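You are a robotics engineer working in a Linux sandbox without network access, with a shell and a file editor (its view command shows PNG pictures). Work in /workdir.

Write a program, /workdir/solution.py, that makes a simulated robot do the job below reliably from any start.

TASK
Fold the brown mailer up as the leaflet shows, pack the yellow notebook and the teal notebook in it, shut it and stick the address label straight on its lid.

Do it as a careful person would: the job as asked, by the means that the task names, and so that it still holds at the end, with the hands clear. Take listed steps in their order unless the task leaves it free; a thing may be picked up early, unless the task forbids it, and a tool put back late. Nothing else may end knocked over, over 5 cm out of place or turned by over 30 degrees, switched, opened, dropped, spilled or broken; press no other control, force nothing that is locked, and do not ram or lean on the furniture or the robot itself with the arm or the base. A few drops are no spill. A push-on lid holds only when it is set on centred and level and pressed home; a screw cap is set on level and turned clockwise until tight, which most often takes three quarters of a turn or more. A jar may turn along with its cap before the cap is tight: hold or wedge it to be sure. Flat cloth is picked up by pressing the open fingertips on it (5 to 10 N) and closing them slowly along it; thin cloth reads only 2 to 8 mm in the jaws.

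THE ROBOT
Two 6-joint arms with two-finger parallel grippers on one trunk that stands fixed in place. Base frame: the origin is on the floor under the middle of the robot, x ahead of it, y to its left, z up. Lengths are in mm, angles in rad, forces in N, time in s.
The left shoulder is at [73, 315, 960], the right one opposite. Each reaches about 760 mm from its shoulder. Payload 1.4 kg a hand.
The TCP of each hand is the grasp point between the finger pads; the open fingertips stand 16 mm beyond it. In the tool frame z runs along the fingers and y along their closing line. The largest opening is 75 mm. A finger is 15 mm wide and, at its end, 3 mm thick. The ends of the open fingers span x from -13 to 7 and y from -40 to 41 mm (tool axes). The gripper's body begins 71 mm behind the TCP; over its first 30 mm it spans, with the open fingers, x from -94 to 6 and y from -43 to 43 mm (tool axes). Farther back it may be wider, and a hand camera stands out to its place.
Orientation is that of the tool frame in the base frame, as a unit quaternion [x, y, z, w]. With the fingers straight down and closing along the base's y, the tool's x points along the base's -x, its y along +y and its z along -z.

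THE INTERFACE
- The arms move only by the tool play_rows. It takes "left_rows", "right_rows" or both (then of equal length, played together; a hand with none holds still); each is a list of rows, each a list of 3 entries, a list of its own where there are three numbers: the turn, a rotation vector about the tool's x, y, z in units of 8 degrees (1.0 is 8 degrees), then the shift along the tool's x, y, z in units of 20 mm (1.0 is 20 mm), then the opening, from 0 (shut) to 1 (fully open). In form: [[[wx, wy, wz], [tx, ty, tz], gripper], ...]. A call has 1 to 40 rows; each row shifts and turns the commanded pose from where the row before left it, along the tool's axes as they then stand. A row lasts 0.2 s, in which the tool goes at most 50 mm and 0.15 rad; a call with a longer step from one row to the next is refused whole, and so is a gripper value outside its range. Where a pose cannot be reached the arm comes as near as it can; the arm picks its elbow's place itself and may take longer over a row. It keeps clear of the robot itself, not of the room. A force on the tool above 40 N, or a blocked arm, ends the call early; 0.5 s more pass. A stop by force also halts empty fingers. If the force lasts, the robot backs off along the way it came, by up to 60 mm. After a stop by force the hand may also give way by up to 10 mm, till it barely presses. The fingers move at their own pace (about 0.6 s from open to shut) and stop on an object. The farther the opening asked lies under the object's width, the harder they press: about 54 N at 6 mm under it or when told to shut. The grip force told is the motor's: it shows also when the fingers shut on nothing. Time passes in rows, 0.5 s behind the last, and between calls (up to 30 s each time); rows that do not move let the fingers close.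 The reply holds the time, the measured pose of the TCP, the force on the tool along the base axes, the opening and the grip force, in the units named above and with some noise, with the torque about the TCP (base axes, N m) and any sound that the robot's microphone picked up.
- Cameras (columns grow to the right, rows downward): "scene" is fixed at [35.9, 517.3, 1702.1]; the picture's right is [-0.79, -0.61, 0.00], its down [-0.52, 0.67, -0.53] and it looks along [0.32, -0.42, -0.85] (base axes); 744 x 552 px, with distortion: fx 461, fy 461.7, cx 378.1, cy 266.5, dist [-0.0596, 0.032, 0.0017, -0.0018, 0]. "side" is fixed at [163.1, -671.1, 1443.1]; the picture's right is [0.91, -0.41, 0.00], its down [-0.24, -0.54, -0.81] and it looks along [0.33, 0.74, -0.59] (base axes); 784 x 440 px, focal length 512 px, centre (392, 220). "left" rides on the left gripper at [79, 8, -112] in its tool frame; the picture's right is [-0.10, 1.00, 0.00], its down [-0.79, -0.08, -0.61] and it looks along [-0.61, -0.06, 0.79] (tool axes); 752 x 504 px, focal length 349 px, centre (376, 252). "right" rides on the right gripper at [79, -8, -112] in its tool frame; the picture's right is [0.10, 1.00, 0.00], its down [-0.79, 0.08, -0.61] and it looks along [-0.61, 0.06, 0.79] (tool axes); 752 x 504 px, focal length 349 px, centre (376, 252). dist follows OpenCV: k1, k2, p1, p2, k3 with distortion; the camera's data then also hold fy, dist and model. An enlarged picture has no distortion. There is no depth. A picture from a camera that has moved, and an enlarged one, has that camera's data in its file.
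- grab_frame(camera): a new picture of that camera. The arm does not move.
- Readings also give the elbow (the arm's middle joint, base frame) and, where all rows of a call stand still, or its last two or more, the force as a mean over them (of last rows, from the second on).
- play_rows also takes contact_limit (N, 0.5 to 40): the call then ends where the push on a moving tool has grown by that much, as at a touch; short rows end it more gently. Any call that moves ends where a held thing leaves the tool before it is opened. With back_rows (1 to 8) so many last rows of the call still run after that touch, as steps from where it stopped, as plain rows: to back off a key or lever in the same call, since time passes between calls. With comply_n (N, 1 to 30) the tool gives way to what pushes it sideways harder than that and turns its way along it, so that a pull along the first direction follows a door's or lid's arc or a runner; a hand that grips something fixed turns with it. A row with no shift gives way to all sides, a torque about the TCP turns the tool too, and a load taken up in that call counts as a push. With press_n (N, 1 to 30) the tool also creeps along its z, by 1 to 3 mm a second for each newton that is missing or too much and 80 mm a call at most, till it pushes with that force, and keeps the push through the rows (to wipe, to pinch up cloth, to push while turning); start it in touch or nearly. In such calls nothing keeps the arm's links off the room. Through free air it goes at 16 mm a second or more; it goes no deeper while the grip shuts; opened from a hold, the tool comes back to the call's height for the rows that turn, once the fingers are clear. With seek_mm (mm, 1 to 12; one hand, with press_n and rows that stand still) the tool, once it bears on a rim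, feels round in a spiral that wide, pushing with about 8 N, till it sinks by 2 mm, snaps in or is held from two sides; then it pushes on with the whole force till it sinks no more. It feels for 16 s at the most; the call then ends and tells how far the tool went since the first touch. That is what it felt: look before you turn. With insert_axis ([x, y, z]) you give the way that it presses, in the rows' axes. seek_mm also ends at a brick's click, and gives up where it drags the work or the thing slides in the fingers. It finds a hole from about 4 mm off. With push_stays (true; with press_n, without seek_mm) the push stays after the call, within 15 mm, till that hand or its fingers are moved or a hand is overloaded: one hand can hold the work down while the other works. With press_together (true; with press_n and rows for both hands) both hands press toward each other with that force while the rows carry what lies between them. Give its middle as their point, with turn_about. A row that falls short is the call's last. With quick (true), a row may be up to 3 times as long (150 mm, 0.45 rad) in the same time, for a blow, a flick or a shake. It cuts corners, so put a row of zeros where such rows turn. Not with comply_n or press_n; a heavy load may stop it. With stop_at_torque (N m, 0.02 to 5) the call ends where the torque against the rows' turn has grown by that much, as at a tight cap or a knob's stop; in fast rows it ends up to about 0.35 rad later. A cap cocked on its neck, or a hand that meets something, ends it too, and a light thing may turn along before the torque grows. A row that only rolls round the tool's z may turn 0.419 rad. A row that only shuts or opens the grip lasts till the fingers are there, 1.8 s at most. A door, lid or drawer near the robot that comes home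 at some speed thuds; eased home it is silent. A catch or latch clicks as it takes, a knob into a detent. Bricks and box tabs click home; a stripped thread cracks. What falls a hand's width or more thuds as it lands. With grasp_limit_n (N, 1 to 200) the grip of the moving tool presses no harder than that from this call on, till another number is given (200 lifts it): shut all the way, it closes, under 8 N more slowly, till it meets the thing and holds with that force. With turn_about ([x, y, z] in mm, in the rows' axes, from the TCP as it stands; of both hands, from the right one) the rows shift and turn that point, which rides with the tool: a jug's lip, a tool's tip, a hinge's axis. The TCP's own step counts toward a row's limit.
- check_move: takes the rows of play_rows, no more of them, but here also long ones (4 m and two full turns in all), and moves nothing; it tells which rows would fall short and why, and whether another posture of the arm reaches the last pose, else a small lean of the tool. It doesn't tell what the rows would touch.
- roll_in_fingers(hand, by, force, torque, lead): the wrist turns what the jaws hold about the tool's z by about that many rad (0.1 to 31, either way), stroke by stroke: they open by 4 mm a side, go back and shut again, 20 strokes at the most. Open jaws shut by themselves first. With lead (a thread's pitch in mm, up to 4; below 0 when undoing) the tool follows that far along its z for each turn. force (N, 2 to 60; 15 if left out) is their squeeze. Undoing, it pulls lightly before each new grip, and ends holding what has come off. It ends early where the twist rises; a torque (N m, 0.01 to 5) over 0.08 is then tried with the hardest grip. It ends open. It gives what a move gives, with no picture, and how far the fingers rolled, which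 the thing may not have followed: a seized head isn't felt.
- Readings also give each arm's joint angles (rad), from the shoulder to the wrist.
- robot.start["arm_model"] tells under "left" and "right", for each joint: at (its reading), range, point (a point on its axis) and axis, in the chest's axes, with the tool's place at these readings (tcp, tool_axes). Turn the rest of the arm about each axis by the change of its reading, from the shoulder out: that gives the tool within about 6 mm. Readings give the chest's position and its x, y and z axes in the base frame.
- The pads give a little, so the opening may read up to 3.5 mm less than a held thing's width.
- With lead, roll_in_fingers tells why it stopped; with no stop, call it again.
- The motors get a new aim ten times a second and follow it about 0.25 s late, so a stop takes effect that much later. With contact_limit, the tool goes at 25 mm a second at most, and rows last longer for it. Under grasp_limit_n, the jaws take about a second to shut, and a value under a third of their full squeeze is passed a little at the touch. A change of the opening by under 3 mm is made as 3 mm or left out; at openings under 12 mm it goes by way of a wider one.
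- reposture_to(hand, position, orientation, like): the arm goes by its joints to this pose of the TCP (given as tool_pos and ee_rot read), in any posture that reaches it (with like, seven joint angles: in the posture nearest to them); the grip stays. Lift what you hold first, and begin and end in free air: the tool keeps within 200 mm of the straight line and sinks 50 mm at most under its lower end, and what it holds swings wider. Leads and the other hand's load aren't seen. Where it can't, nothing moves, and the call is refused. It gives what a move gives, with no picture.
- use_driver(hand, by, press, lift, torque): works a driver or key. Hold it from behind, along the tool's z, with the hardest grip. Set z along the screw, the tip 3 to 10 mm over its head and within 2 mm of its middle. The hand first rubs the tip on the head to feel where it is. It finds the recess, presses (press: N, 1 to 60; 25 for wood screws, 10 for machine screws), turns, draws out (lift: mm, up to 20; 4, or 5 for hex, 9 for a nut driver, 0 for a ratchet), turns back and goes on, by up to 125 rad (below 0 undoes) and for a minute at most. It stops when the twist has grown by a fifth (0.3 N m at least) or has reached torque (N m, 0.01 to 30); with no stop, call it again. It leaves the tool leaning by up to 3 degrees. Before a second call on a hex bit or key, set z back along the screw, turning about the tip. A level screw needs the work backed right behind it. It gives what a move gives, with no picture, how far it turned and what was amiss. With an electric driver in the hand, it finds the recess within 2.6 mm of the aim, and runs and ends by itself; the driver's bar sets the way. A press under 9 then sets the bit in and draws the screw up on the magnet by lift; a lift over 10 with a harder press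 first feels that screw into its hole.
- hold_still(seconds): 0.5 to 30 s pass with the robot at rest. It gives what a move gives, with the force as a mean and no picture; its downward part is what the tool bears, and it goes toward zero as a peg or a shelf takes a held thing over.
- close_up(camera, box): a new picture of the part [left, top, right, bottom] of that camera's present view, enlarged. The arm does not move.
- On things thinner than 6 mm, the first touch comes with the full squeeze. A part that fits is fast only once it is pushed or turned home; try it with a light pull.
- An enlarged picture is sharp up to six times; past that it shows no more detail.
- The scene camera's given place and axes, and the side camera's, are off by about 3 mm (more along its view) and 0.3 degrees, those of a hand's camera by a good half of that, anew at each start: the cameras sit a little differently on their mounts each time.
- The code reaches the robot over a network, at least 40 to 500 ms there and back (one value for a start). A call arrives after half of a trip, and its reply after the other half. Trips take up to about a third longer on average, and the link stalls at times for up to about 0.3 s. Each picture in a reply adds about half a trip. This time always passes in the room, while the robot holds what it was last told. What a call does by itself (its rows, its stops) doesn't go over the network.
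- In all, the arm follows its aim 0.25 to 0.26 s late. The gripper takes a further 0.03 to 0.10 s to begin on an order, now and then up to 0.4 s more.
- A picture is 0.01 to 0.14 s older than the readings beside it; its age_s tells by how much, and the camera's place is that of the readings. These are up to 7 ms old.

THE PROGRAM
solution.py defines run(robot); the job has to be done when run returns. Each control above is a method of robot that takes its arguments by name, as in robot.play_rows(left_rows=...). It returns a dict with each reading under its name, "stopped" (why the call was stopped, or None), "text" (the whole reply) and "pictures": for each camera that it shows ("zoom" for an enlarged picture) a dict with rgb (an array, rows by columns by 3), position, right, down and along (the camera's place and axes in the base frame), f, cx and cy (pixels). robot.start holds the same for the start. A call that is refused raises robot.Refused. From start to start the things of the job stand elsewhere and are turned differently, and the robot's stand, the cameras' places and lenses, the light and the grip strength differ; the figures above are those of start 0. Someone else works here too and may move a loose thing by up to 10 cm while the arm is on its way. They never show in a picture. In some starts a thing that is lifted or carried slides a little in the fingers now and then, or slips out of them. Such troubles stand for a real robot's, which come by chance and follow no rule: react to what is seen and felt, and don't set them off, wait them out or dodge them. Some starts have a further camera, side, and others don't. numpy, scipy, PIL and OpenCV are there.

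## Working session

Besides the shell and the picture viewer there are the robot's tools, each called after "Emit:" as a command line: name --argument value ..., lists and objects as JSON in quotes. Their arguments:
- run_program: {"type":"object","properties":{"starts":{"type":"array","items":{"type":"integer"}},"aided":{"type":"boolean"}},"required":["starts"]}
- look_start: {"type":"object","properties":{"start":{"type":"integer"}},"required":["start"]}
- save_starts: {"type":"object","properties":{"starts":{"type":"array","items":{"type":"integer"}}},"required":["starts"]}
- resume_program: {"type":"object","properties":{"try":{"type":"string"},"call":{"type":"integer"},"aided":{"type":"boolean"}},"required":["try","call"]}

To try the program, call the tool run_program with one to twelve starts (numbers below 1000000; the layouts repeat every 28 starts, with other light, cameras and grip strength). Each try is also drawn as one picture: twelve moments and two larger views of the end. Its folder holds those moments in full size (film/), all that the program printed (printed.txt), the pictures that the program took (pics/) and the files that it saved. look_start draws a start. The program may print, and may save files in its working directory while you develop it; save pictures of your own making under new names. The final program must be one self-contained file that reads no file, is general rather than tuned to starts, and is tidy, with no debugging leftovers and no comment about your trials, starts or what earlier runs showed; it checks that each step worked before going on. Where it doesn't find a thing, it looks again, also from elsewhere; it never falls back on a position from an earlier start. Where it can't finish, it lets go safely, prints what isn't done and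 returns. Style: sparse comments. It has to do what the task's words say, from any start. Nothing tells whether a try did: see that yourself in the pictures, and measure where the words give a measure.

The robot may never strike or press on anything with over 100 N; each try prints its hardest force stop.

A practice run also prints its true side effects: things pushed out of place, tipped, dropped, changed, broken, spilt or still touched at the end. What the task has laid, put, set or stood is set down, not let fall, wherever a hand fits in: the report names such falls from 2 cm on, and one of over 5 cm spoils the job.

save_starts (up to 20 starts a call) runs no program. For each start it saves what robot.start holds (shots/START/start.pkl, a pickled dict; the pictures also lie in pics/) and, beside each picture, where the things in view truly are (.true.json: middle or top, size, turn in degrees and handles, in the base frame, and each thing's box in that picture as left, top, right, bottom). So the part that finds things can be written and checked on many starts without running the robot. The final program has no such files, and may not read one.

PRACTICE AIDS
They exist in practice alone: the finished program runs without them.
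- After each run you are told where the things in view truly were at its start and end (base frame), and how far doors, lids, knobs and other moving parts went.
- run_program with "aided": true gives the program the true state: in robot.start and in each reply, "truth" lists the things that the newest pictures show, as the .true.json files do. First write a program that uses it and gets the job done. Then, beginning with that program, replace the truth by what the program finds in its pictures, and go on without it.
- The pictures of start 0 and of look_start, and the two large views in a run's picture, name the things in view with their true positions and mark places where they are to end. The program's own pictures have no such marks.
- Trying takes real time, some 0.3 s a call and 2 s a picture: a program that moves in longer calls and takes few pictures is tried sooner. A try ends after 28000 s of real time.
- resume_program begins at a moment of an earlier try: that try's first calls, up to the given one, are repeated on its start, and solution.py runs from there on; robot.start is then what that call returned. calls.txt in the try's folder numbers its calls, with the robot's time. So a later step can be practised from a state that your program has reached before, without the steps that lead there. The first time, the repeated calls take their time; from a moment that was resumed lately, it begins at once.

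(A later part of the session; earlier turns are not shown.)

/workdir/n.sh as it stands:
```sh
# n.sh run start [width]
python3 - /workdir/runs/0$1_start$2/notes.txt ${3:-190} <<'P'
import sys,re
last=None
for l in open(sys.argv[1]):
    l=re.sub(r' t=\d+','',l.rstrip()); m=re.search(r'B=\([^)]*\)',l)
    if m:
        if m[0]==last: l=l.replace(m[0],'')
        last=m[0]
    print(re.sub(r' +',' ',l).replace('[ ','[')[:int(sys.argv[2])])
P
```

```bash
cd /workdir && cat st.py && wc -l core.py model.py vis.py arm.py solid.py plan.py track.py sight.py bench.py fold.py job.py dev.py
```

```text
Dev.HELP=False; UNTIL=5; Job.settled=None
   121 core.py
    37 model.py
   163 vis.py
   184 arm.py
    90 solid.py
   182 plan.py
   311 track.py
   211 sight.py
   332 bench.py
   387 fold.py
   356 job.py
   125 dev.py
  2499 total
```

```bash
cd /workdir && bash n.sh 73 26 170 | tail -70
```

```text
tilt 20 10 25 #348 B=(378.3,45.0,-56.5) topR=60 innerR=119 |r e=[-1.9 -5.8 -7.3] F=[1.4 -2.2 -1.9] w=17
tilt 20 10 200 #349 B=(378.2,45.0,-56.2) |r e=[-1.9 -5.5 -7. ] F=[1.3 -1.5 -2.9] w=17
tilt 26 12 200 #350 fearR=90 bearR=90 |r e=[-4.3 -6.1 -7.9] F=[2.1 -3.3 1.8] w=18
 [351] stopped in r .. stopped in row 6 (right hand): the held thing left the tool; the commanded pose is now the measured one
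tilt 0 3 14 #352 B=(378.5,44.7,-56.8) |r e=[0.3 -5.5 -7.7] F=[-0. -2. 0.7] w=9
tilt 0 5 200 #353 |r e=[0. -6.5 -8.1] F=[0. -2.3 -0.6] w=8
tilt 8 8 200 #354 B=(378.5,44.3,-56.8) topR=63 innerR=117 |r e=[-1.3 -7.7 -9. ] F=[2.4 -1.5 -3.5] w=9
tilt 16 12 200 #355 B=(378.5,44.7,-56.8 z763 t1) topR=65 innerR=115 |r e=[-4.3 -7.3 -7.1] F=[4.3 -1.4 -5. ] w=10
tilt 24 14 200 #356 B=(378.5,45.0,-56.8) |r e=[-4.8 -8. -8.9] F=[3. -2.9 -1. ] w=16
Trying again to fold a side wall: the tabs have not clicked.
resync right 0 [0.5 -1.5 -0. ]
resync left 2 [0.9 -0.6 1.1]
look q=0.89 n=476 lesc unsure err: x-1.1 fearL-2.0 #369 B=(377.8,44.4,-57.0) fearR=87 back=83 outerR=52 topR=36 innerR=76 bearR=83
look q=0.89 n=597 lescri err: x-0.9 fearL-2.0 #370 
== fold a side wall 3 #370 real=412 cpu=39
settle [376.9 44.4 -56.9] 59 -> None 39 124
fit left [-32.3 -17.3 62.4 29.9 302.6] 14.6
resync right 1 [0.8 -1.1 1. ]
upright #376 B=(377.8,44.3,-57.0) fearR=93 outerR=91 bearR=93 |r e=[-2.1 -3.1 1.7] F=[-4.9 0.7 -0.6] w=75
covered #377 B=(377.8,44.4,-57.0) fearR=94 topR=38 innerR=80 bearR=94 |r e=[-2. -2.5 -0.1] F=[-2.7 0.3 -0.3] w=35
wiped #378 fearR=89 outerR=89 topR=49 innerR=108 bearR=89 |r e=[0.6 -9.6 -7.7] F=[0.2 -0.1 0.9] w=27
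tilt 0 0 25 #380 outerR=91 topR=58 innerR=121 |r e=[-0.1 -8.4 -6.8] F=[-0.4 -0.8 3.8] w=8
tilt 0 -3 25 #381 |r e=[0. -8.4 -6.8] F=[-0.2 -0.8 7.2] w=8
tilt 6 0 25 #382 B=(377.8,44.3,-57.0) topR=60 innerR=120 |r e=[-1.8 -8.6 -6.7] F=[1.6 -0.5 3.5] w=9
tilt 12 5 25 #383 topR=61 innerR=118 |r e=[-2.5 -10.9 -8.7] F=[2.4 -0.5 -0.3] w=12
tilt 12 12 25 #384 B=(377.8,44.4,-57.0) |r e=[-2.7 -11.8 -9.7] F=[2. -0.8 -7.5] w=12
tilt 17 3 25 #385 |r e=[-2.4 -9.5 -6.5] F=[2.7 -1.8 5.2] w=14
tilt 20 10 25 #386 topR=60 innerR=119 |r e=[-3.1 -10.7 -7.6] F=[1.9 -1.2 -2.7] w=16
tilt 20 10 200 #387 B=(378.0,44.4,-57.0) |r e=[-3.6 -10.7 -8. ] F=[1.9 -1. -3.1] w=16
tilt 26 12 200 #388 B=(378.0,44.7,-57.0) |r e=[-5.6 -10.8 -7.9] F=[2.6 -1.2 -1. ] w=18
 [389] stopped in r .. stopped in row 7 (right hand): the held thing left the tool; the commanded pose is now the measured one
tilt 0 3 14 #390 B=(378.6,44.2,-56.9) |r e=[0.3 -9. -8.1] F=[-0.1 -0.4 -1. ] w=9
tilt 0 5 200 #391 |r e=[-0.2 -9. -8.1] F=[0. -0.9 -2.2] w=9
tilt 8 8 200 #392 |r e=[-2. -9.9 -8.9] F=[2.5 -1.1 -4.1] w=9
tilt 16 12 200 #393 topR=63 innerR=116 |r e=[-4.7 -10.3 -9.6] F=[4.4 -1.9 -4.1] w=11
tilt 24 14 200 #394 B=(378.6,44.4,-56.8) |r e=[-6.3 -10.5 -8.7] F=[3.4 -1.8 -2.6] w=16
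Trying again to fold a side wall: the tabs have not clicked.
resync right 0 [1.8 -0.8 -1.5]
resync left 2 [0.2 -0.5 0.8]
look q=0.91 n=547 lesc unsure err: y-1.6 #407 B=(378.8,44.0,-57.0) fearR=87 outerR=52 topR=36 innerR=76 bearR=83
look q=0.91 n=668 lescri err: #408 
== fold a side wall 4 #408 real=522 cpu=48
settle [378.9 43.6 -56.7] 65 -> None 45 217
fit left [-52.8 -13.8 71.4 30.9 299.1] 16.5
resync right 1 [-3.6 1.5 3.2]
upright #414 B=(379.0,44.1,-56.9) fearR=91 outerR=91 bearR=91 |r e=[-2. -4.4 2.6] F=[-5.3 1.3 -1.5] w=75
covered #415 B=(379.2,44.1,-56.8) fearR=90 topR=38 innerR=80 bearR=90 |r e=[-1.9 -3.3 -0.7] F=[-2.5 0.7 -1.1] w=36
wiped #416 outerR=88 topR=48 innerR=107 |r e=[0.5 -11. -7.9] F=[0.5 0.4 0.4] w=30
tilt 0 0 25 #418 B=(379.4,44.1,-56.7) outerR=91 topR=58 innerR=121 |r e=[-0.1 -10.2 -7.4] F=[0.2 -0.7 4. ] w=9
tilt 0 -3 25 #419 innerR=120 |r e=[-0.2 -10.1 -7. ] F=[0.4 -0.4 6.8] w=9
tilt 6 0 25 #420 topR=60 innerR=120 |r e=[-1.8 -9.9 -6.9] F=[1.8 -0.4 3.6] w=9
tilt 12 5 25 #421 |r e=[-3.6 -11.4 -8.6] F=[2.8 -0.3 -0.5] w=12
tilt 12 12 25 #422 B=(379.4,44.3,-56.6) |r e=[-3.8 -12.2 -9.5] F=[2.4 -0.5 -8.1] w=12
tilt 17 3 25 #423 B=(379.6,44.5,-56.2) |r e=[-3.7 -10.2 -6.9] F=[2.5 -0.4 2.9] w=15
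tilt 20 10 25 #424 B=(379.6,44.7,-56.2) |r e=[-3.8 -10.3 -7.5] F=[2.3 -0.5 -3.5] w=16
tilt 20 10 200 #425 |r e=[-4. -10.7 -8.2] F=[2.2 -0.5 -3.6] w=16
tilt 26 12 200 #426 B=(380.4,44.9,-56.0) |r e=[-6. -9.8 -8.1] F=[3.1 -1.6 -0. ] w=18
 [427] stopped in r .. stopped in row 6 (right hand): the held thing left the tool; the commanded pose is now the measured one
tilt 0 3 14 #428 B=(380.6,44.7,-56.2) |r e=[-0.5 -8.6 -8.1] F=[0.1 0.1 -1.6] w=8
tilt 0 5 200 #429 |r e=[-0.4 -9.1 -8.3] F=[0.2 0. -3.5] w=8
tilt 8 8 200 #430 B=(380.6,44.5,-56.2) |r e=[-2.7 -9.5 -9. ] F=[2.6 -0.4 -5. ] w=9
tilt 16 12 200 #431 topR=62 innerR=117 |r e=[-5.8 -10.9 -10.2] F=[5. -1.2 -5.1] w=10
tilt 24 14 200 #432 B=(380.6,44.7,-56.2) topR=61 |r e=[-6. -10.7 -9. ] F=[3.3 -1.5 -3.1] w=16
Trying again to fold a side wall: the tabs have not clicked.
resync right 0 [0.6 -1.2 -0.2]
resync left 2 [-0.9 -0.8 1.3]
resync right 1 [-1. -1.2 -1.8]
look q=0.86 n=491 risc unsure err: x+0.9 y+1.9 topR-21.2 innerR+19.8 #446 B=(380.4,44.2,-55.9) fearR=87 outerR=52 topR=36 innerR=76 bearR=83
look q=0.88 n=654 riscle unsure err: x+0.9 topR-18.3 innerR+17.5 #447 
STUCK could not fold a side wall
```

```bash
cd /workdir && cat fold.py
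```

```text
def bearing(angle, inward, forward):
    along, square = radial(angle)
    return forward * square - inward * along


def pusher(angle, length, depth, lean, camera=0, x=0.0, slant=0.0, width=0.0):
    """The leading finger behind a flap that is folded about the x axis, reaching in under its edge by depth."""
    along, square = radial(angle)
    gape = np.radians(max(0, 83 - lean - angle))
    p = x * X + (length - depth * np.cos(gape)) * along - (1.5 + depth * np.sin(gape)) * square
    R = rot(-X * np.radians(lean)) @ tool(180, slant, camera)
    T = at(R, p, [0, -(2.5 + width / 2) * np.sign(R[1, 1]), 16])
    return up(max(0, -1.5 - lowest([(FINGERS[s][0], T) for s in (1, -1)]))) @ T


def against(name, P, T):
    """T moved square to a panel at P until the shut fingers touch its outer face."""
    points = apply(inv(P) @ T, np.vstack([TIP] + [f.points for s in (1, -1) for f in FINGERS[s][:2]]))
    near = CARD[name].distance(points * [1, 1, 0]) < 0
    return pose(None, P[:3, 2] * (-1.5 - points[near | (np.arange(len(points)) == 0), 2].max())) @ T


class Folder(Bench):
    """Folds the walls. Moves are laid out for side 1; for side -1 they are mirrored."""
    # Where the holding hand presses: x, y, bearing of its lean, lean, bearing of its camera; their leeway; its push.
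    HOLDS = {'back': ([10, -32, 100, 46, 10], [30, 5, 25, 10, 30], [0, 2.5, -16]),
             'front': ([50, 10, 200, 22, 0], [35, 20, 90, 20, 80], [0, -4.5, -24]),
             'side': ([-50, -20, 35, 25, 305], [20, 20, 50, 12, 45], [2.5, 0, -18]),
             'lid': ([-42, -10, 55, 34, 290], [15, 15, 35, 14, 45], [2.5, 1, -13])}
    # The jaws' tilt on a double wall, their push down and their squeeze, from gentle to hard.
    TILTS = ((0, 0, 25), (0, -3, 25), (6, 0, 25), (12, 5, 25), (12, 12, 25), (17, 3, 25), (20, 10, 25), (20, 10, 200), (26, 12, 200),
             (0, 3, 14), (0, 5, 200), (8, 8, 200), (16, 12, 200), (24, 14, 200))
    EARS = {'bear': [135, 28, 212, 0.1], 'fear': [130, 22, 208, 0.3]}

    def press(self, side, kind, spot=None):
        x, y, *turn = self.HOLDS[kind][0] if spot is None else spot
        return station(self.frame(side), standing(tool(*turn), [x, y, 15.5 if kind == 'lid' else 1.5]), 0, np.array(self.HOLDS[kind][2]))

    def hold(self, hand, way, best, spread, mates):
        """Presses shut fingers down at way(numbers), clear of the other arm's coming postures and of the card that goes with each."""
        now = self.rig.bodies(other(hand))
        make = lambda *x: [(way(x), *mate) for mate in mates] + [((up(30) @ way(x)[0], 0, 0 * Z), now, [])]
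        self.put(hand, *way(self.rig.choose(hand, make, best, spread)))

    def hold_down(self, hand, side, kind, mates):
        self.hold(hand, lambda spot: self.press(side, kind, spot), *self.HOLDS[kind][:2], mates)

    def card(self, *skip, **angles):
        """The card to keep clear of; the upright lid may be pushed back a little."""
        return card_solids(self.B, {**self.angles, 'back': min(self.angles['back'], 78), **angles}, skip)

    def seen_from(self, side):
        swap = str.maketrans('LR', 'RL') if side < 0 else {}
        return {name.translate(swap): angle for name, angle in self.angles.items()}

    def edge(self, frame, panel, point):
        """Angle and distance of a point of a panel, seen from the crease of a frame."""
        p = apply(inv(frame) @ panel_poses(self.B, self.angles)[panel], point)
        return np.degrees(np.arctan2(p[2], p[1])), np.hypot(*p[1:])

    def touch(self, side, name, point, R, force=0, rise=0, **angles):
        """The station at which shut fingers push on the outer face of a panel."""
        P = panel_poses(np.eye(4), {**self.seen_from(side), **angles})[name]
        T = against(name, P, at(R, apply(P, [*point, -1.5])))
        return station(self.frame(side), up(rise) @ T, 0, force * P[:3, 2])

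    def sweep(self, hand, frame, way, angle, end, force, most, step=16):
        """Pushes a flap round its crease, harder as the finger lags; way(angle, force) is the station there."""
        arm = self.rig[hand]
        for _ in range(int((end - angle) / step) + 5):
            target = min(angle + step, end)
            self.rig.go(hand, way(target, force), step=8)
            goal, tip = (apply(inv(frame) @ T, TIP) for T in (arm.goal, arm.bent()))
            lag = np.degrees(wrap(np.arctan2(goal[2], goal[1]) - np.arctan2(tip[2], tip[1])))
            self.note(f'sweep {target:.0f} lag {lag:.0f} rho {np.hypot(*tip[1:]):.0f}/{np.hypot(*goal[1:]):.0f} R {force:.1f}')  #DEV
            if abs(lag) > 40 or np.hypot(*tip[1:]) < 17:
                raise Stuck('the finger has slipped along the flap')
            angle, force = target - lag, np.clip(force + 0.002 * lag * np.hypot(*goal[1:]), 0, most)
            if target == end and lag < 3:
                break

    def pry_way(self, side):
        """Stations at which the pad of an open finger bears on the cut edge of the tuck flap."""
        def way(angle, force=0, inward=0, away=0 * Z):
            along, square = radial(angle)
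            T = at(rot(-X * np.radians(8)) @ tool(180, 0, 0), 20 * X + 212.5 * along - 1.5 * square + away, TIP - 37.5 * Y)
            return station(self.frame(side) @ BACK, T, 1, bearing(angle, inward, force))
        return way

    def pry(self, hand, side):
        """Lifts the flat lid by friction: a little, so that the pad can get below its edge, then far enough to leave a set."""
        rig, way = self.rig, self.pry_way(side)
        rig.travel(hand, way(0, 0, 0, [0, 8, 25])[0], 1)
        self.expect(back=(-3, 6, 20), lid=(-4, 3, 15))
        rig[hand].tip = TIP - 37.5 * side * Y
        for top in (10, 36):
            rig.go(hand, way(0, 0, 0, [0, 8, 4]), way(0, -5, 0, [0, 8, 0]), step=7, rest=1)
            rig.go(hand, way(0, -4, 3, [0, 8, 0]), *[way(0, -4, 7.5)] * 2, way(0, -4, 6.5), way(0, 0, 6.5), step=5, rest=1)
            arc = np.linspace(0, top, int(top / 6) + 1)[1:]
            rig.go(hand, *[way(angle, 1.3 * min(1, angle / 15), np.interp(angle, [16, 28], [6.5, 3.5])) for angle in arc], step=10, rest=8)
            self.note('pried', hand)  #DEV
            rig.go(hand, way(0.4 * top, 0, 2), way(0.4 * top), way(0.4 * top, 0, 0, [0, 12, 0]), step=14)
        rig.go(hand, way(0.4 * top, 0, 0, [0, 12, 30]), step=14)
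        rig[hand].tip = TIP

    def pinch_way(self, frame, length, camera, x, slant):
        """Stations with one open finger standing behind a crease and the other at the cut edge of its flap."""
        def way(tilt, width=66, force=22, inward=0):
            R = rot(X * np.radians(tilt)) @ tool(180, slant, camera)
            T = at(R, [x, length - 66.5, 1.5], TIP - width / 2 * Y * np.sign(R[1, 1]))
            return station(frame, T, width / 75, -inward * Y - force * Z)
        return way

    def pinch(self, hands, frame, length, camera, force, best, spread, card, **outcomes):
        """Squeezes a flat flap's edge against the standing finger and tips it up; best is the x, slant and tilt liked best."""
        rig, make = self.rig, lambda x, slant, top: [(self.pinch_way(frame, length, camera, x, slant)(tilt), card) for tilt in (top, 0)]
        hand, (x, slant, top) = rig.either(make, best, spread, hands)
        way, squeeze = self.pinch_way(frame, length, camera, x, slant), (length + 3) / 75
        start = way(-3, 75)[0]
        standing_side = -Y * np.sign(start[:3, 1] @ frame[:3, 1])
        self.approach(hand, up(25) @ start, 1)
        self.expect(**outcomes)
        rig[hand].tip = TIP + 22 * standing_side
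        rig.go(hand, (up(4) @ start, 1, 0 * Z), way(-3, 75, 22, 4), step=10)
        rig.jaws(hand, squeeze, grasp_limit_n=force)
        rig[hand].tip = TIP + 45 * standing_side
        T, _, push = way(top, 66, 21, 4)
        rig.go(hand, (T, squeeze, push), turn=0.065)
        self.note(f"pinched {rig.reply[hand + '_grasp_force']}", hand)  #DEV
        rig.go(hand, way(top, 75, 0), up(18) @ way(top, 75)[0], up(50) @ start, grasp_limit_n=200)
        rig[hand].tip = TIP

    def back_way(self, side, length=212.5, first=10):
        def way(angle, force, inward=0, away=0 * Z):
            T = pusher(angle, length, np.interp(angle, [60, 85, 110, 114], [first, 40, 82, 170]), np.interp(angle, [0, 30, 90], [10, 20, 35]), 0, 20)
            return station(self.frame(side) @ BACK, pose(None, away) @ T, 0, bearing(angle, inward, force))
        return way

    def front_way(self, side, depth=10):
        def way(angle, force, away=0 * Z):
            T = pusher(angle, 48, np.interp(angle, [60, 90], [depth, 10]), np.interp(angle, [20, 140], [18, 30]), 180, 40, -10)
            return station(self.frame(side) @ FRONT, pose(None, away) @ T, 0, bearing(angle, 0 if np.any(away) else np.interp(angle, [25, 60], [5, 0]), force))
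        return way

    def lay_crosswise(self):
        """Lays the mailer with its lid toward one arm and its front toward the other; returns the side that this makes."""
        options = []
        for side in (1, -1):
            near, far, back, front = [HANDS[side < 0]], [HANDS[side > 0]], self.back_way(side), self.front_way(side)
            stations = [(far, self.pry_way(side)(0)), (far, back(10, 0, 0, [0, 18, 0])), (far, back(50, 2)),
                        (far, back(105, 2)), (far, back(155, 10)), (near, self.press(side, 'back')), (near, front(20, 0, [0, 12, 0])),
                        (near, front(150, 7)), (far, self.press(side, 'front')), (HANDS, self.pinch_way(self.frame(side) @ FRONT, 48, 180, -40, 0)(28))]
            options.append((105 * side, 90 + 80 * side, stations))
        return (1, -1)[self.settle(*options)]

    def lift_front(self):
        side = self.lay_crosswise()
        card = self.card('floor', 'front', 'outerL', 'outerR', 'fearL', 'fearR') if self.angles['back'] > 30 else []
        self.pinch(HANDS, self.frame(side) @ FRONT, 48, 180, 19, [-50, 0, 28], [28, 0, 4], card, front=(-3, 20, 45))

    def fold_back(self):
        """Sweeps the lid up and over, and holds the back wall bent past upright, since it springs back."""
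        rig, side = self.rig, self.lay_crosswise()
        hand, way = HANDS[side > 0], self.back_way(side)
        rig.park(other(hand))
        rig.travel(hand, way(self.angles['back'], 0, 0, [0, 20, 110])[0], 1)
        mates = [(rig.bodies(hand, way(angle, force)), self.card('floor', back=min(angle, 143))) for angle, force in ((155, 10), (110, 2))]
        self.hold_down(other(hand), side, 'back', mates)
        for attempt in range(5):
            frame = self.frame(side) @ BACK
            start, length = self.edge(frame, 'tuck', [0, 275, 0])
            if start > 3:
                break
            if attempt == 4:
                raise Stuck('the lid does not come up')
            self.pry(hand, side)
            self.look([hand])
        way = self.back_way(side, length, np.clip(length * np.sin(np.radians(start)) - 3, 4, 18))
        rig.travel(hand, way(start, 0, 0, [0, 18, 30])[0], 0)
        self.expect(back=(0, 86, 100), lid=(-8, 5, 70), bearL=(-45, -10, 10), bearR=(-45, -10, 10))
        rig.go(hand, way(start, 0, 0, [0, 18, 0]), way(start, 0), step=10)
        self.note('under', hand, other(hand))  #DEV
        self.sweep(hand, frame, way, start, 110, 1.3, 2.4, step=21)
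        rig.go(hand, *[way(angle, force, 0.5 * force) for angle, force in ((111, 1.7), (112, 2.2), (113, 3), (114, 4.6))], step=10, rest=1)
        self.note('slid', hand)  #DEV
        self.sweep(hand, frame, way, 114, 155, 5, 12, step=14)
        rig.wait(10)
        self.note('over', hand, other(hand))  #DEV
        rig.go(hand, way(130, 3), *[way(angle, 0) for angle in (118, 105, 90)], way(90, 0, 0, [0, 30, 60]), step=16)
        self.lift(other(hand))

    def fold_front(self):
        if self.angles['front'] < 10:
            return self.lift_front()
        rig, side = self.rig, self.lay_crosswise()
        hand, start = HANDS[side < 0], self.angles['front']
        way = self.front_way(side, np.clip(48 * np.sin(np.radians(start)) - 3, 4, 12))
        rig.park(other(hand))
        rig.travel(hand, way(start, 0, [0, 40, 70])[0], 0)
        mates = [(rig.bodies(hand, way(angle, 7)), self.card('floor', 'outerL', 'outerR', front=angle)) for angle in (150, 20, 50, 90, 130)]
        self.hold_down(other(hand), side, 'front', mates + [(rig.bodies(hand, way(start, 0, [0, 12, 20])), [])])
        rig.travel(hand, way(start, 0, [0, 12, 20])[0], 0)
        self.expect(front=(0, 86, 100), fearL=(-45, -10, 10), fearR=(-45, -10, 10))
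        rig.go(hand, way(start, 0, [0, 12, 0]), way(start, 0), step=5)
        self.note('touch', hand, other(hand))  #DEV
        self.sweep(hand, self.frame(side) @ FRONT, way, start, 155, 5, 12)
        rig.wait(8)
        self.note('over', hand, other(hand))  #DEV
        rig.go(hand, way(130, 3), way(105, 0), way(82, 0), way(82, 0, [0, 15, 40]), step=15)
        self.lift(other(hand))

    def ear_way(self, side, name, toward, lean, camera, turn):
        sign = 1 if name == 'bear' else -1
        return lambda angle, *push: self.touch(side, name + 'R', (135, 86 * sign), tool(toward, lean, camera - sign * turn * angle), *push, **{name + 'R': angle})

    def flap_way(self, side, first=10):
        def way(angle, force, away=0 * Z):
            width = np.interp(angle, [50, 90], [0, 52])
            lean, slant = np.interp(angle, [10, 40, 90, 160], [14, 20, 20, 0]), np.interp(angle, [10, 70], [12, 33])
            T = pusher(angle, 101, np.interp(angle, [50, 90], [first, 29]), lean, 0, np.interp(angle, [10, 80], [30, 4]), slant, width)
            return station(self.frame(side) @ SIDE, pose(None, away) @ T, width / 75, bearing(angle, 0 if np.any(away) else np.interp(angle, [20, 45], [3, 0]), force))
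        return way

    def roll_way(self, side, angle, force, outward=0, away=0 * Z):
        T = pusher(angle, 53, np.interp(angle, [90, 150, 180], [30, 32, 16]), np.interp(angle, [90, 160], [20, 0]), 0, 4, 33, 52)
        return station(self.frame(side) @ SIDE @ up(48), pose(None, away) @ T, 52 / 75, bearing(angle, outward, force))

    def wipe_way(self, side, height, force=0, inner=None, tilt=0.0):
        inner, outer = inner or np.interp(height, [30, 52], [-26, -35]), np.interp(height, [36, 45], [3, 15]) + 0.6 * tilt
        T = at(rot(X * np.radians(tilt)) @ tool(180, 33, 0), [4, (inner + outer) / 2, height])
        return station(self.frame(side) @ SIDE, T, (outer - inner) / 75, -force * Z - np.interp(height, [25, 45], [0, 1]) * Y)

    def roll_stations(self, side):
        return [self.roll_way(side, 185, 5), self.wipe_way(side, 12, 5), self.roll_way(side, 120, 5), self.wipe_way(side, 12, 3, -9, 15)]

    def lay_for_side(self, side):
        hand = HANDS[side > 0]
        stations = [self.flap_way(side)(10, 0, [0, 15, 0]), *self.roll_stations(side)[:2]]
        stations += [self.ear_way(side, name, *best)(angle, 1.5) for name, best in self.EARS.items() for angle in (-20, 148)]
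        stations = [([hand], s) for s in stations] + [([other(hand)], self.press(side, 'side'))]
        if not self.side_lifted(side):
            stations += [([hand], self.pinch_way(self.frame(side) @ TOP, 53, 0, 35, 10)(tilt)) for tilt in (0, 34)]
        self.settle((15 * side, -90, stations))

    def side_slope(self, side):
        return self.edge(self.frame(side) @ SIDE, 'inner' + 'LR'[side > 0], [199.2 * side, 0, 0])[0]

    def side_lifted(self, side):
        return self.side_slope(side) > 3

    def lift_side(self, side):
        tag = 'LR'[side > 0]
        self.lay_for_side(side)
        card = self.card('floor', *[name + tag for name in ('outer', 'top', 'inner')])
        outcomes = {name + tag: (-3, 7, 22) for name in ('top', 'inner')}
        self.pinch([HANDS[side > 0]], self.frame(side) @ TOP, 53, 0, 15, [35, 10, 37], [15, 12, 9], card, **outcomes)

    def fold_side(self, side):
        """Turns a side's ears in, raises its wall and rolls it over them, while the other hand holds the floor."""
        if not self.side_lifted(side):
            return self.lift_side(side)
        rig, hand, tag = self.rig, HANDS[side > 0], 'LR'[side > 0]
        self.lay_for_side(side)
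        rig.clear()
        mate, ears = rig.bodies(other(hand), self.press(side, 'side')), {}
        for name, best in self.EARS.items():
            card = self.card(name + tag, 'floor', back=self.angles['back'])
            make = lambda *x: [(self.ear_way(side, name, *x)(angle, 1.5), mate, card) for angle in (148, self.angles[name + tag] - 20, 40, 100)]
            if self.angles['outer' + tag] < 30:
                ears[name] = rig.choose(hand, make, best, [25, 9, 16, 0.2])
        stations = self.roll_stations(side) + [self.ear_way(side, name, *x)(angle, 1.5) for name, x in ears.items() for angle in (148, 90)]
        card = self.card('floor', back=self.angles['back']) + ([] if self.locked else self.card('floor', back=92, lid=self.angles['lid'] + 8))
        self.hold_down(other(hand), side, 'side', [(rig.bodies(hand, s), card) for s in stations])
        for attempt in range(5):
            low = [name for name in ears if self.angles[name + tag] < 75]
            if low and attempt > 2:
                raise Stuck('an ear does not stay in')
            for name in low:
                self.fold_ear(hand, name + tag, self.ear_way(side, name, *ears[name]))
            if not low:
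                if self.locked or not ears or min(self.angles['front'], self.angles['back']) > 83.5 - attempt:
                    break
                self.straighten(side)
            self.look([hand])
        curled = self.angles['outer' + tag] > 30 and self.angles['top' + tag] + self.angles['inner' + tag] > 60
        self.raise_curled_side(side) if curled else self.raise_side(side)
        self.lock_side(side)
        self.lift(other(hand), 70)

    def fold_ear(self, hand, name, way):
        rig, behind = self.rig, self.angles[name] - 20
        rig.travel(hand, way(behind, 0, 45)[0], 0)
        wall = PANELS[name][0]
        self.expect(**{name: (-30, 85, 115), wall: tuple(self.angles[wall] + np.array([-12, -3, 5]))})
        rig.go(hand, way(behind), *[way(angle, 1.1) for angle in np.linspace(behind + 20, 145, 10)], step=9, rest=1)
        rig.wait(5)
        self.note('ear', hand)  #DEV
        rig.go(hand, way(125, 0.5), way(100, 0), way(100, 0, 55), step=15)

    def straighten(self, side):
        """Pushes the long walls upright, so that their ears don't stand in the way of the side wall."""
        rig, hand, now = self.rig, HANDS[side > 0], dict(self.angles)
        mate, lid = rig.bodies(other(hand)), (dict(back=now['back'] - 5), dict(back=92, lid=now['lid'] + 8))
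        for wall, name, point, best, (before, after), force in (
                ('front', 'front', (62, -99), [90, 20, 240], (dict(front=now['front'] - 16), dict(front=91)), 3.5),
                ('back', 'tuck', (55, 262), [90, 20, 240], lid, 0.8), ('back', 'wingR', (112, 200), [160, 45, 220], lid, 1)):
            way = lambda R, *push, **angles: self.touch(side, name, point, R, *push, **angles)
            card = lambda angles: card_solids(self.B, {**now, **angles}, [name.replace('R', 'LR'[side > 0])])
            moments = [(0, 30, before), (force, 0, after), (0, 0, before)]
            make = lambda *x: [(way(tool(*x), *push, **angles), mate, card(angles)) for *push, angles in moments]
            mark, x = rig.fit(hand, make, best, [70, 20, 80]) if now[wall] < 86 else (-np.inf, None)
            if mark == -np.inf:
                continue
            R = tool(*x)
            rig.travel(hand, way(R, 0, 30, **before)[0], 0)
            self.expect(**{wall: (now[wall] - 5, 87, 95)})
            rig.go(hand, way(R, **before), way(R, force, **after), step=7, rest=4)
            self.note('straight', hand)  #DEV
            rig.go(hand, way(R, **before), way(R, 0, 30, **before), step=10)
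            now[wall] = 87

    def raise_side(self, side):
        """Sweeps the side flap up and rolls it over. Only a push near the upper creases bends the first of them too."""
        rig, hand = self.rig, HANDS[side > 0]
        start = self.side_slope(side)
        way = self.flap_way(side, np.clip(101 * np.sin(np.radians(start)) - 1, 6, 15))
        rig.travel(hand, *way(start, 0, [0, 15, 30])[:2])
        self.expect_rolled(side)
        low, entering = way(start, 0, [0, 12, 0])[0], way(start, 0)
        rig.go(hand, (low, 0, 0 * Z), (low, 0, -2 * Z), (entering[0], 0, 1.4 * entering[2] - 1.5 * Z), step=10, rest=1)
        self.note('under', hand, other(hand))  #DEV
        self.sweep(hand, self.frame(side) @ SIDE, way, start, 90, 1.8, 4.5, step=20)
        rig.go(hand, *[self.roll_way(side, *moment) for moment in ((90, 3), (115, 4.2), (135, 5.5, 1.8), (150, 6, 2))], step=7, rest=2)
        self.note('broken', hand)  #DEV
        rig.go(hand, self.roll_way(side, 170, 4, -1), self.roll_way(side, 180, 3, -1), step=7, rest=1)
        self.note('rolled', hand)  #DEV
        rig.go(hand, *[self.wipe_way(side, height, 3) for height in (52, 44, 34, 22, 12)], self.wipe_way(side, 12, 1), step=6, rest=1)

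    def raise_curled_side(self, side):
        """For a wall that has sprung open again: the outer finger pushes it upright while the other passes over it."""
        rig, hand = self.rig, HANDS[side > 0]

        def way(out, high, force=0, width=75, lean=30):
            R = rot(-X * np.radians(lean)) @ tool(180, 33, 0)
            return station(self.frame(side) @ SIDE, at(R, [4, out, high], TIP + width / 2 * Y * np.sign(R[1, 1])), width / 75, -force * Y)

        rig.travel(hand, *way(62, 75)[:2])
        self.expect_rolled(side)
        rig.go(hand, way(62, 36), way(35, 36, 1), way(2, 36, 5), step=8, rest=2)
        self.note('upright', hand)  #DEV
        rig.go(hand, way(2, 38, 5, 46, 28), way(2, 36, 3, 36, 10), step=4, turn=0.05)
        self.note('covered', hand)  #DEV
        rig.go(hand, *[self.wipe_way(side, height, 3) for height in (30, 22, 12)], self.wipe_way(side, 12, 1), step=6, rest=1)

    def expect_rolled(self, side):
        self.expect(**{name + 'LR'[side > 0]: angles for name, angles in dict(outer=(0, 89, 95), top=(0, 80, 100), inner=(0, 95, 115)).items()})

    def lock_side(self, side):
        """Pinches the double wall and tilts the jaws, which draws the inner wall down until its tabs click."""
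        rig, hand, tag, clicks = self.rig, HANDS[side > 0], 'LR'[side > 0], self.rig.clicks
        self.note('wiped', hand)  #DEV
        if (rig[hand].true() - rig[hand].goal)[2, 3] > 20:
            rig.go(hand, self.wipe_way(side, 60))
            raise Stuck('the inner wall does not go down')
        rig.jaws(hand, 0, grasp_limit_n=25)
        for tilt, force, squeeze in self.TILTS:
            rig.go(hand, (self.wipe_way(side, 12, 0, -9, tilt)[0], 0, -force * Z), rest=3, grasp_limit_n=squeeze)
            self.note(f'tilt {tilt} {force} {squeeze}', hand)  #DEV
            if rig.clicks > clicks and tilt >= 12:
                break
        rig.go(hand, (self.wipe_way(side, 12, 0, -9)[0], 0, 0 * Z), grasp_limit_n=20)
        rig.jaws(hand, 0.5 if rig.clicks > clicks else 1, grasp_limit_n=200)
        if rig.clicks == clicks:
            rig.go(hand, (self.wipe_way(side, 12, 0, -9, -20)[0], 1), (self.wipe_way(side, 90, 0, -9, -20)[0], 1))
            raise Stuck('the tabs have not clicked')
        ridge = lambda height, force=0: station(self.frame(side) @ SIDE, standing(tool(180, 33, 0), [4, -3.4, height]), 0, -force * Z)
        rig.go(hand, ridge(62)[0], step=14)
        rig.jaws(hand, 0)
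        rig.go(hand, ridge(50), ridge(49.5, 14), rest=8)
        self.note('ridge', hand)  #DEV
        rig.go(hand, ridge(50), ridge(100), step=15)
        self.locked.append(tag)
        self.loose = {}
        self.angles.update({name + tag: angle for name, angle in dict(fear=89.5, bear=89.5, outer=89.4, top=86.5, inner=92.7).items()})
        self.expect(front=(80, 89, 95), back=(80, 89, 95))
```

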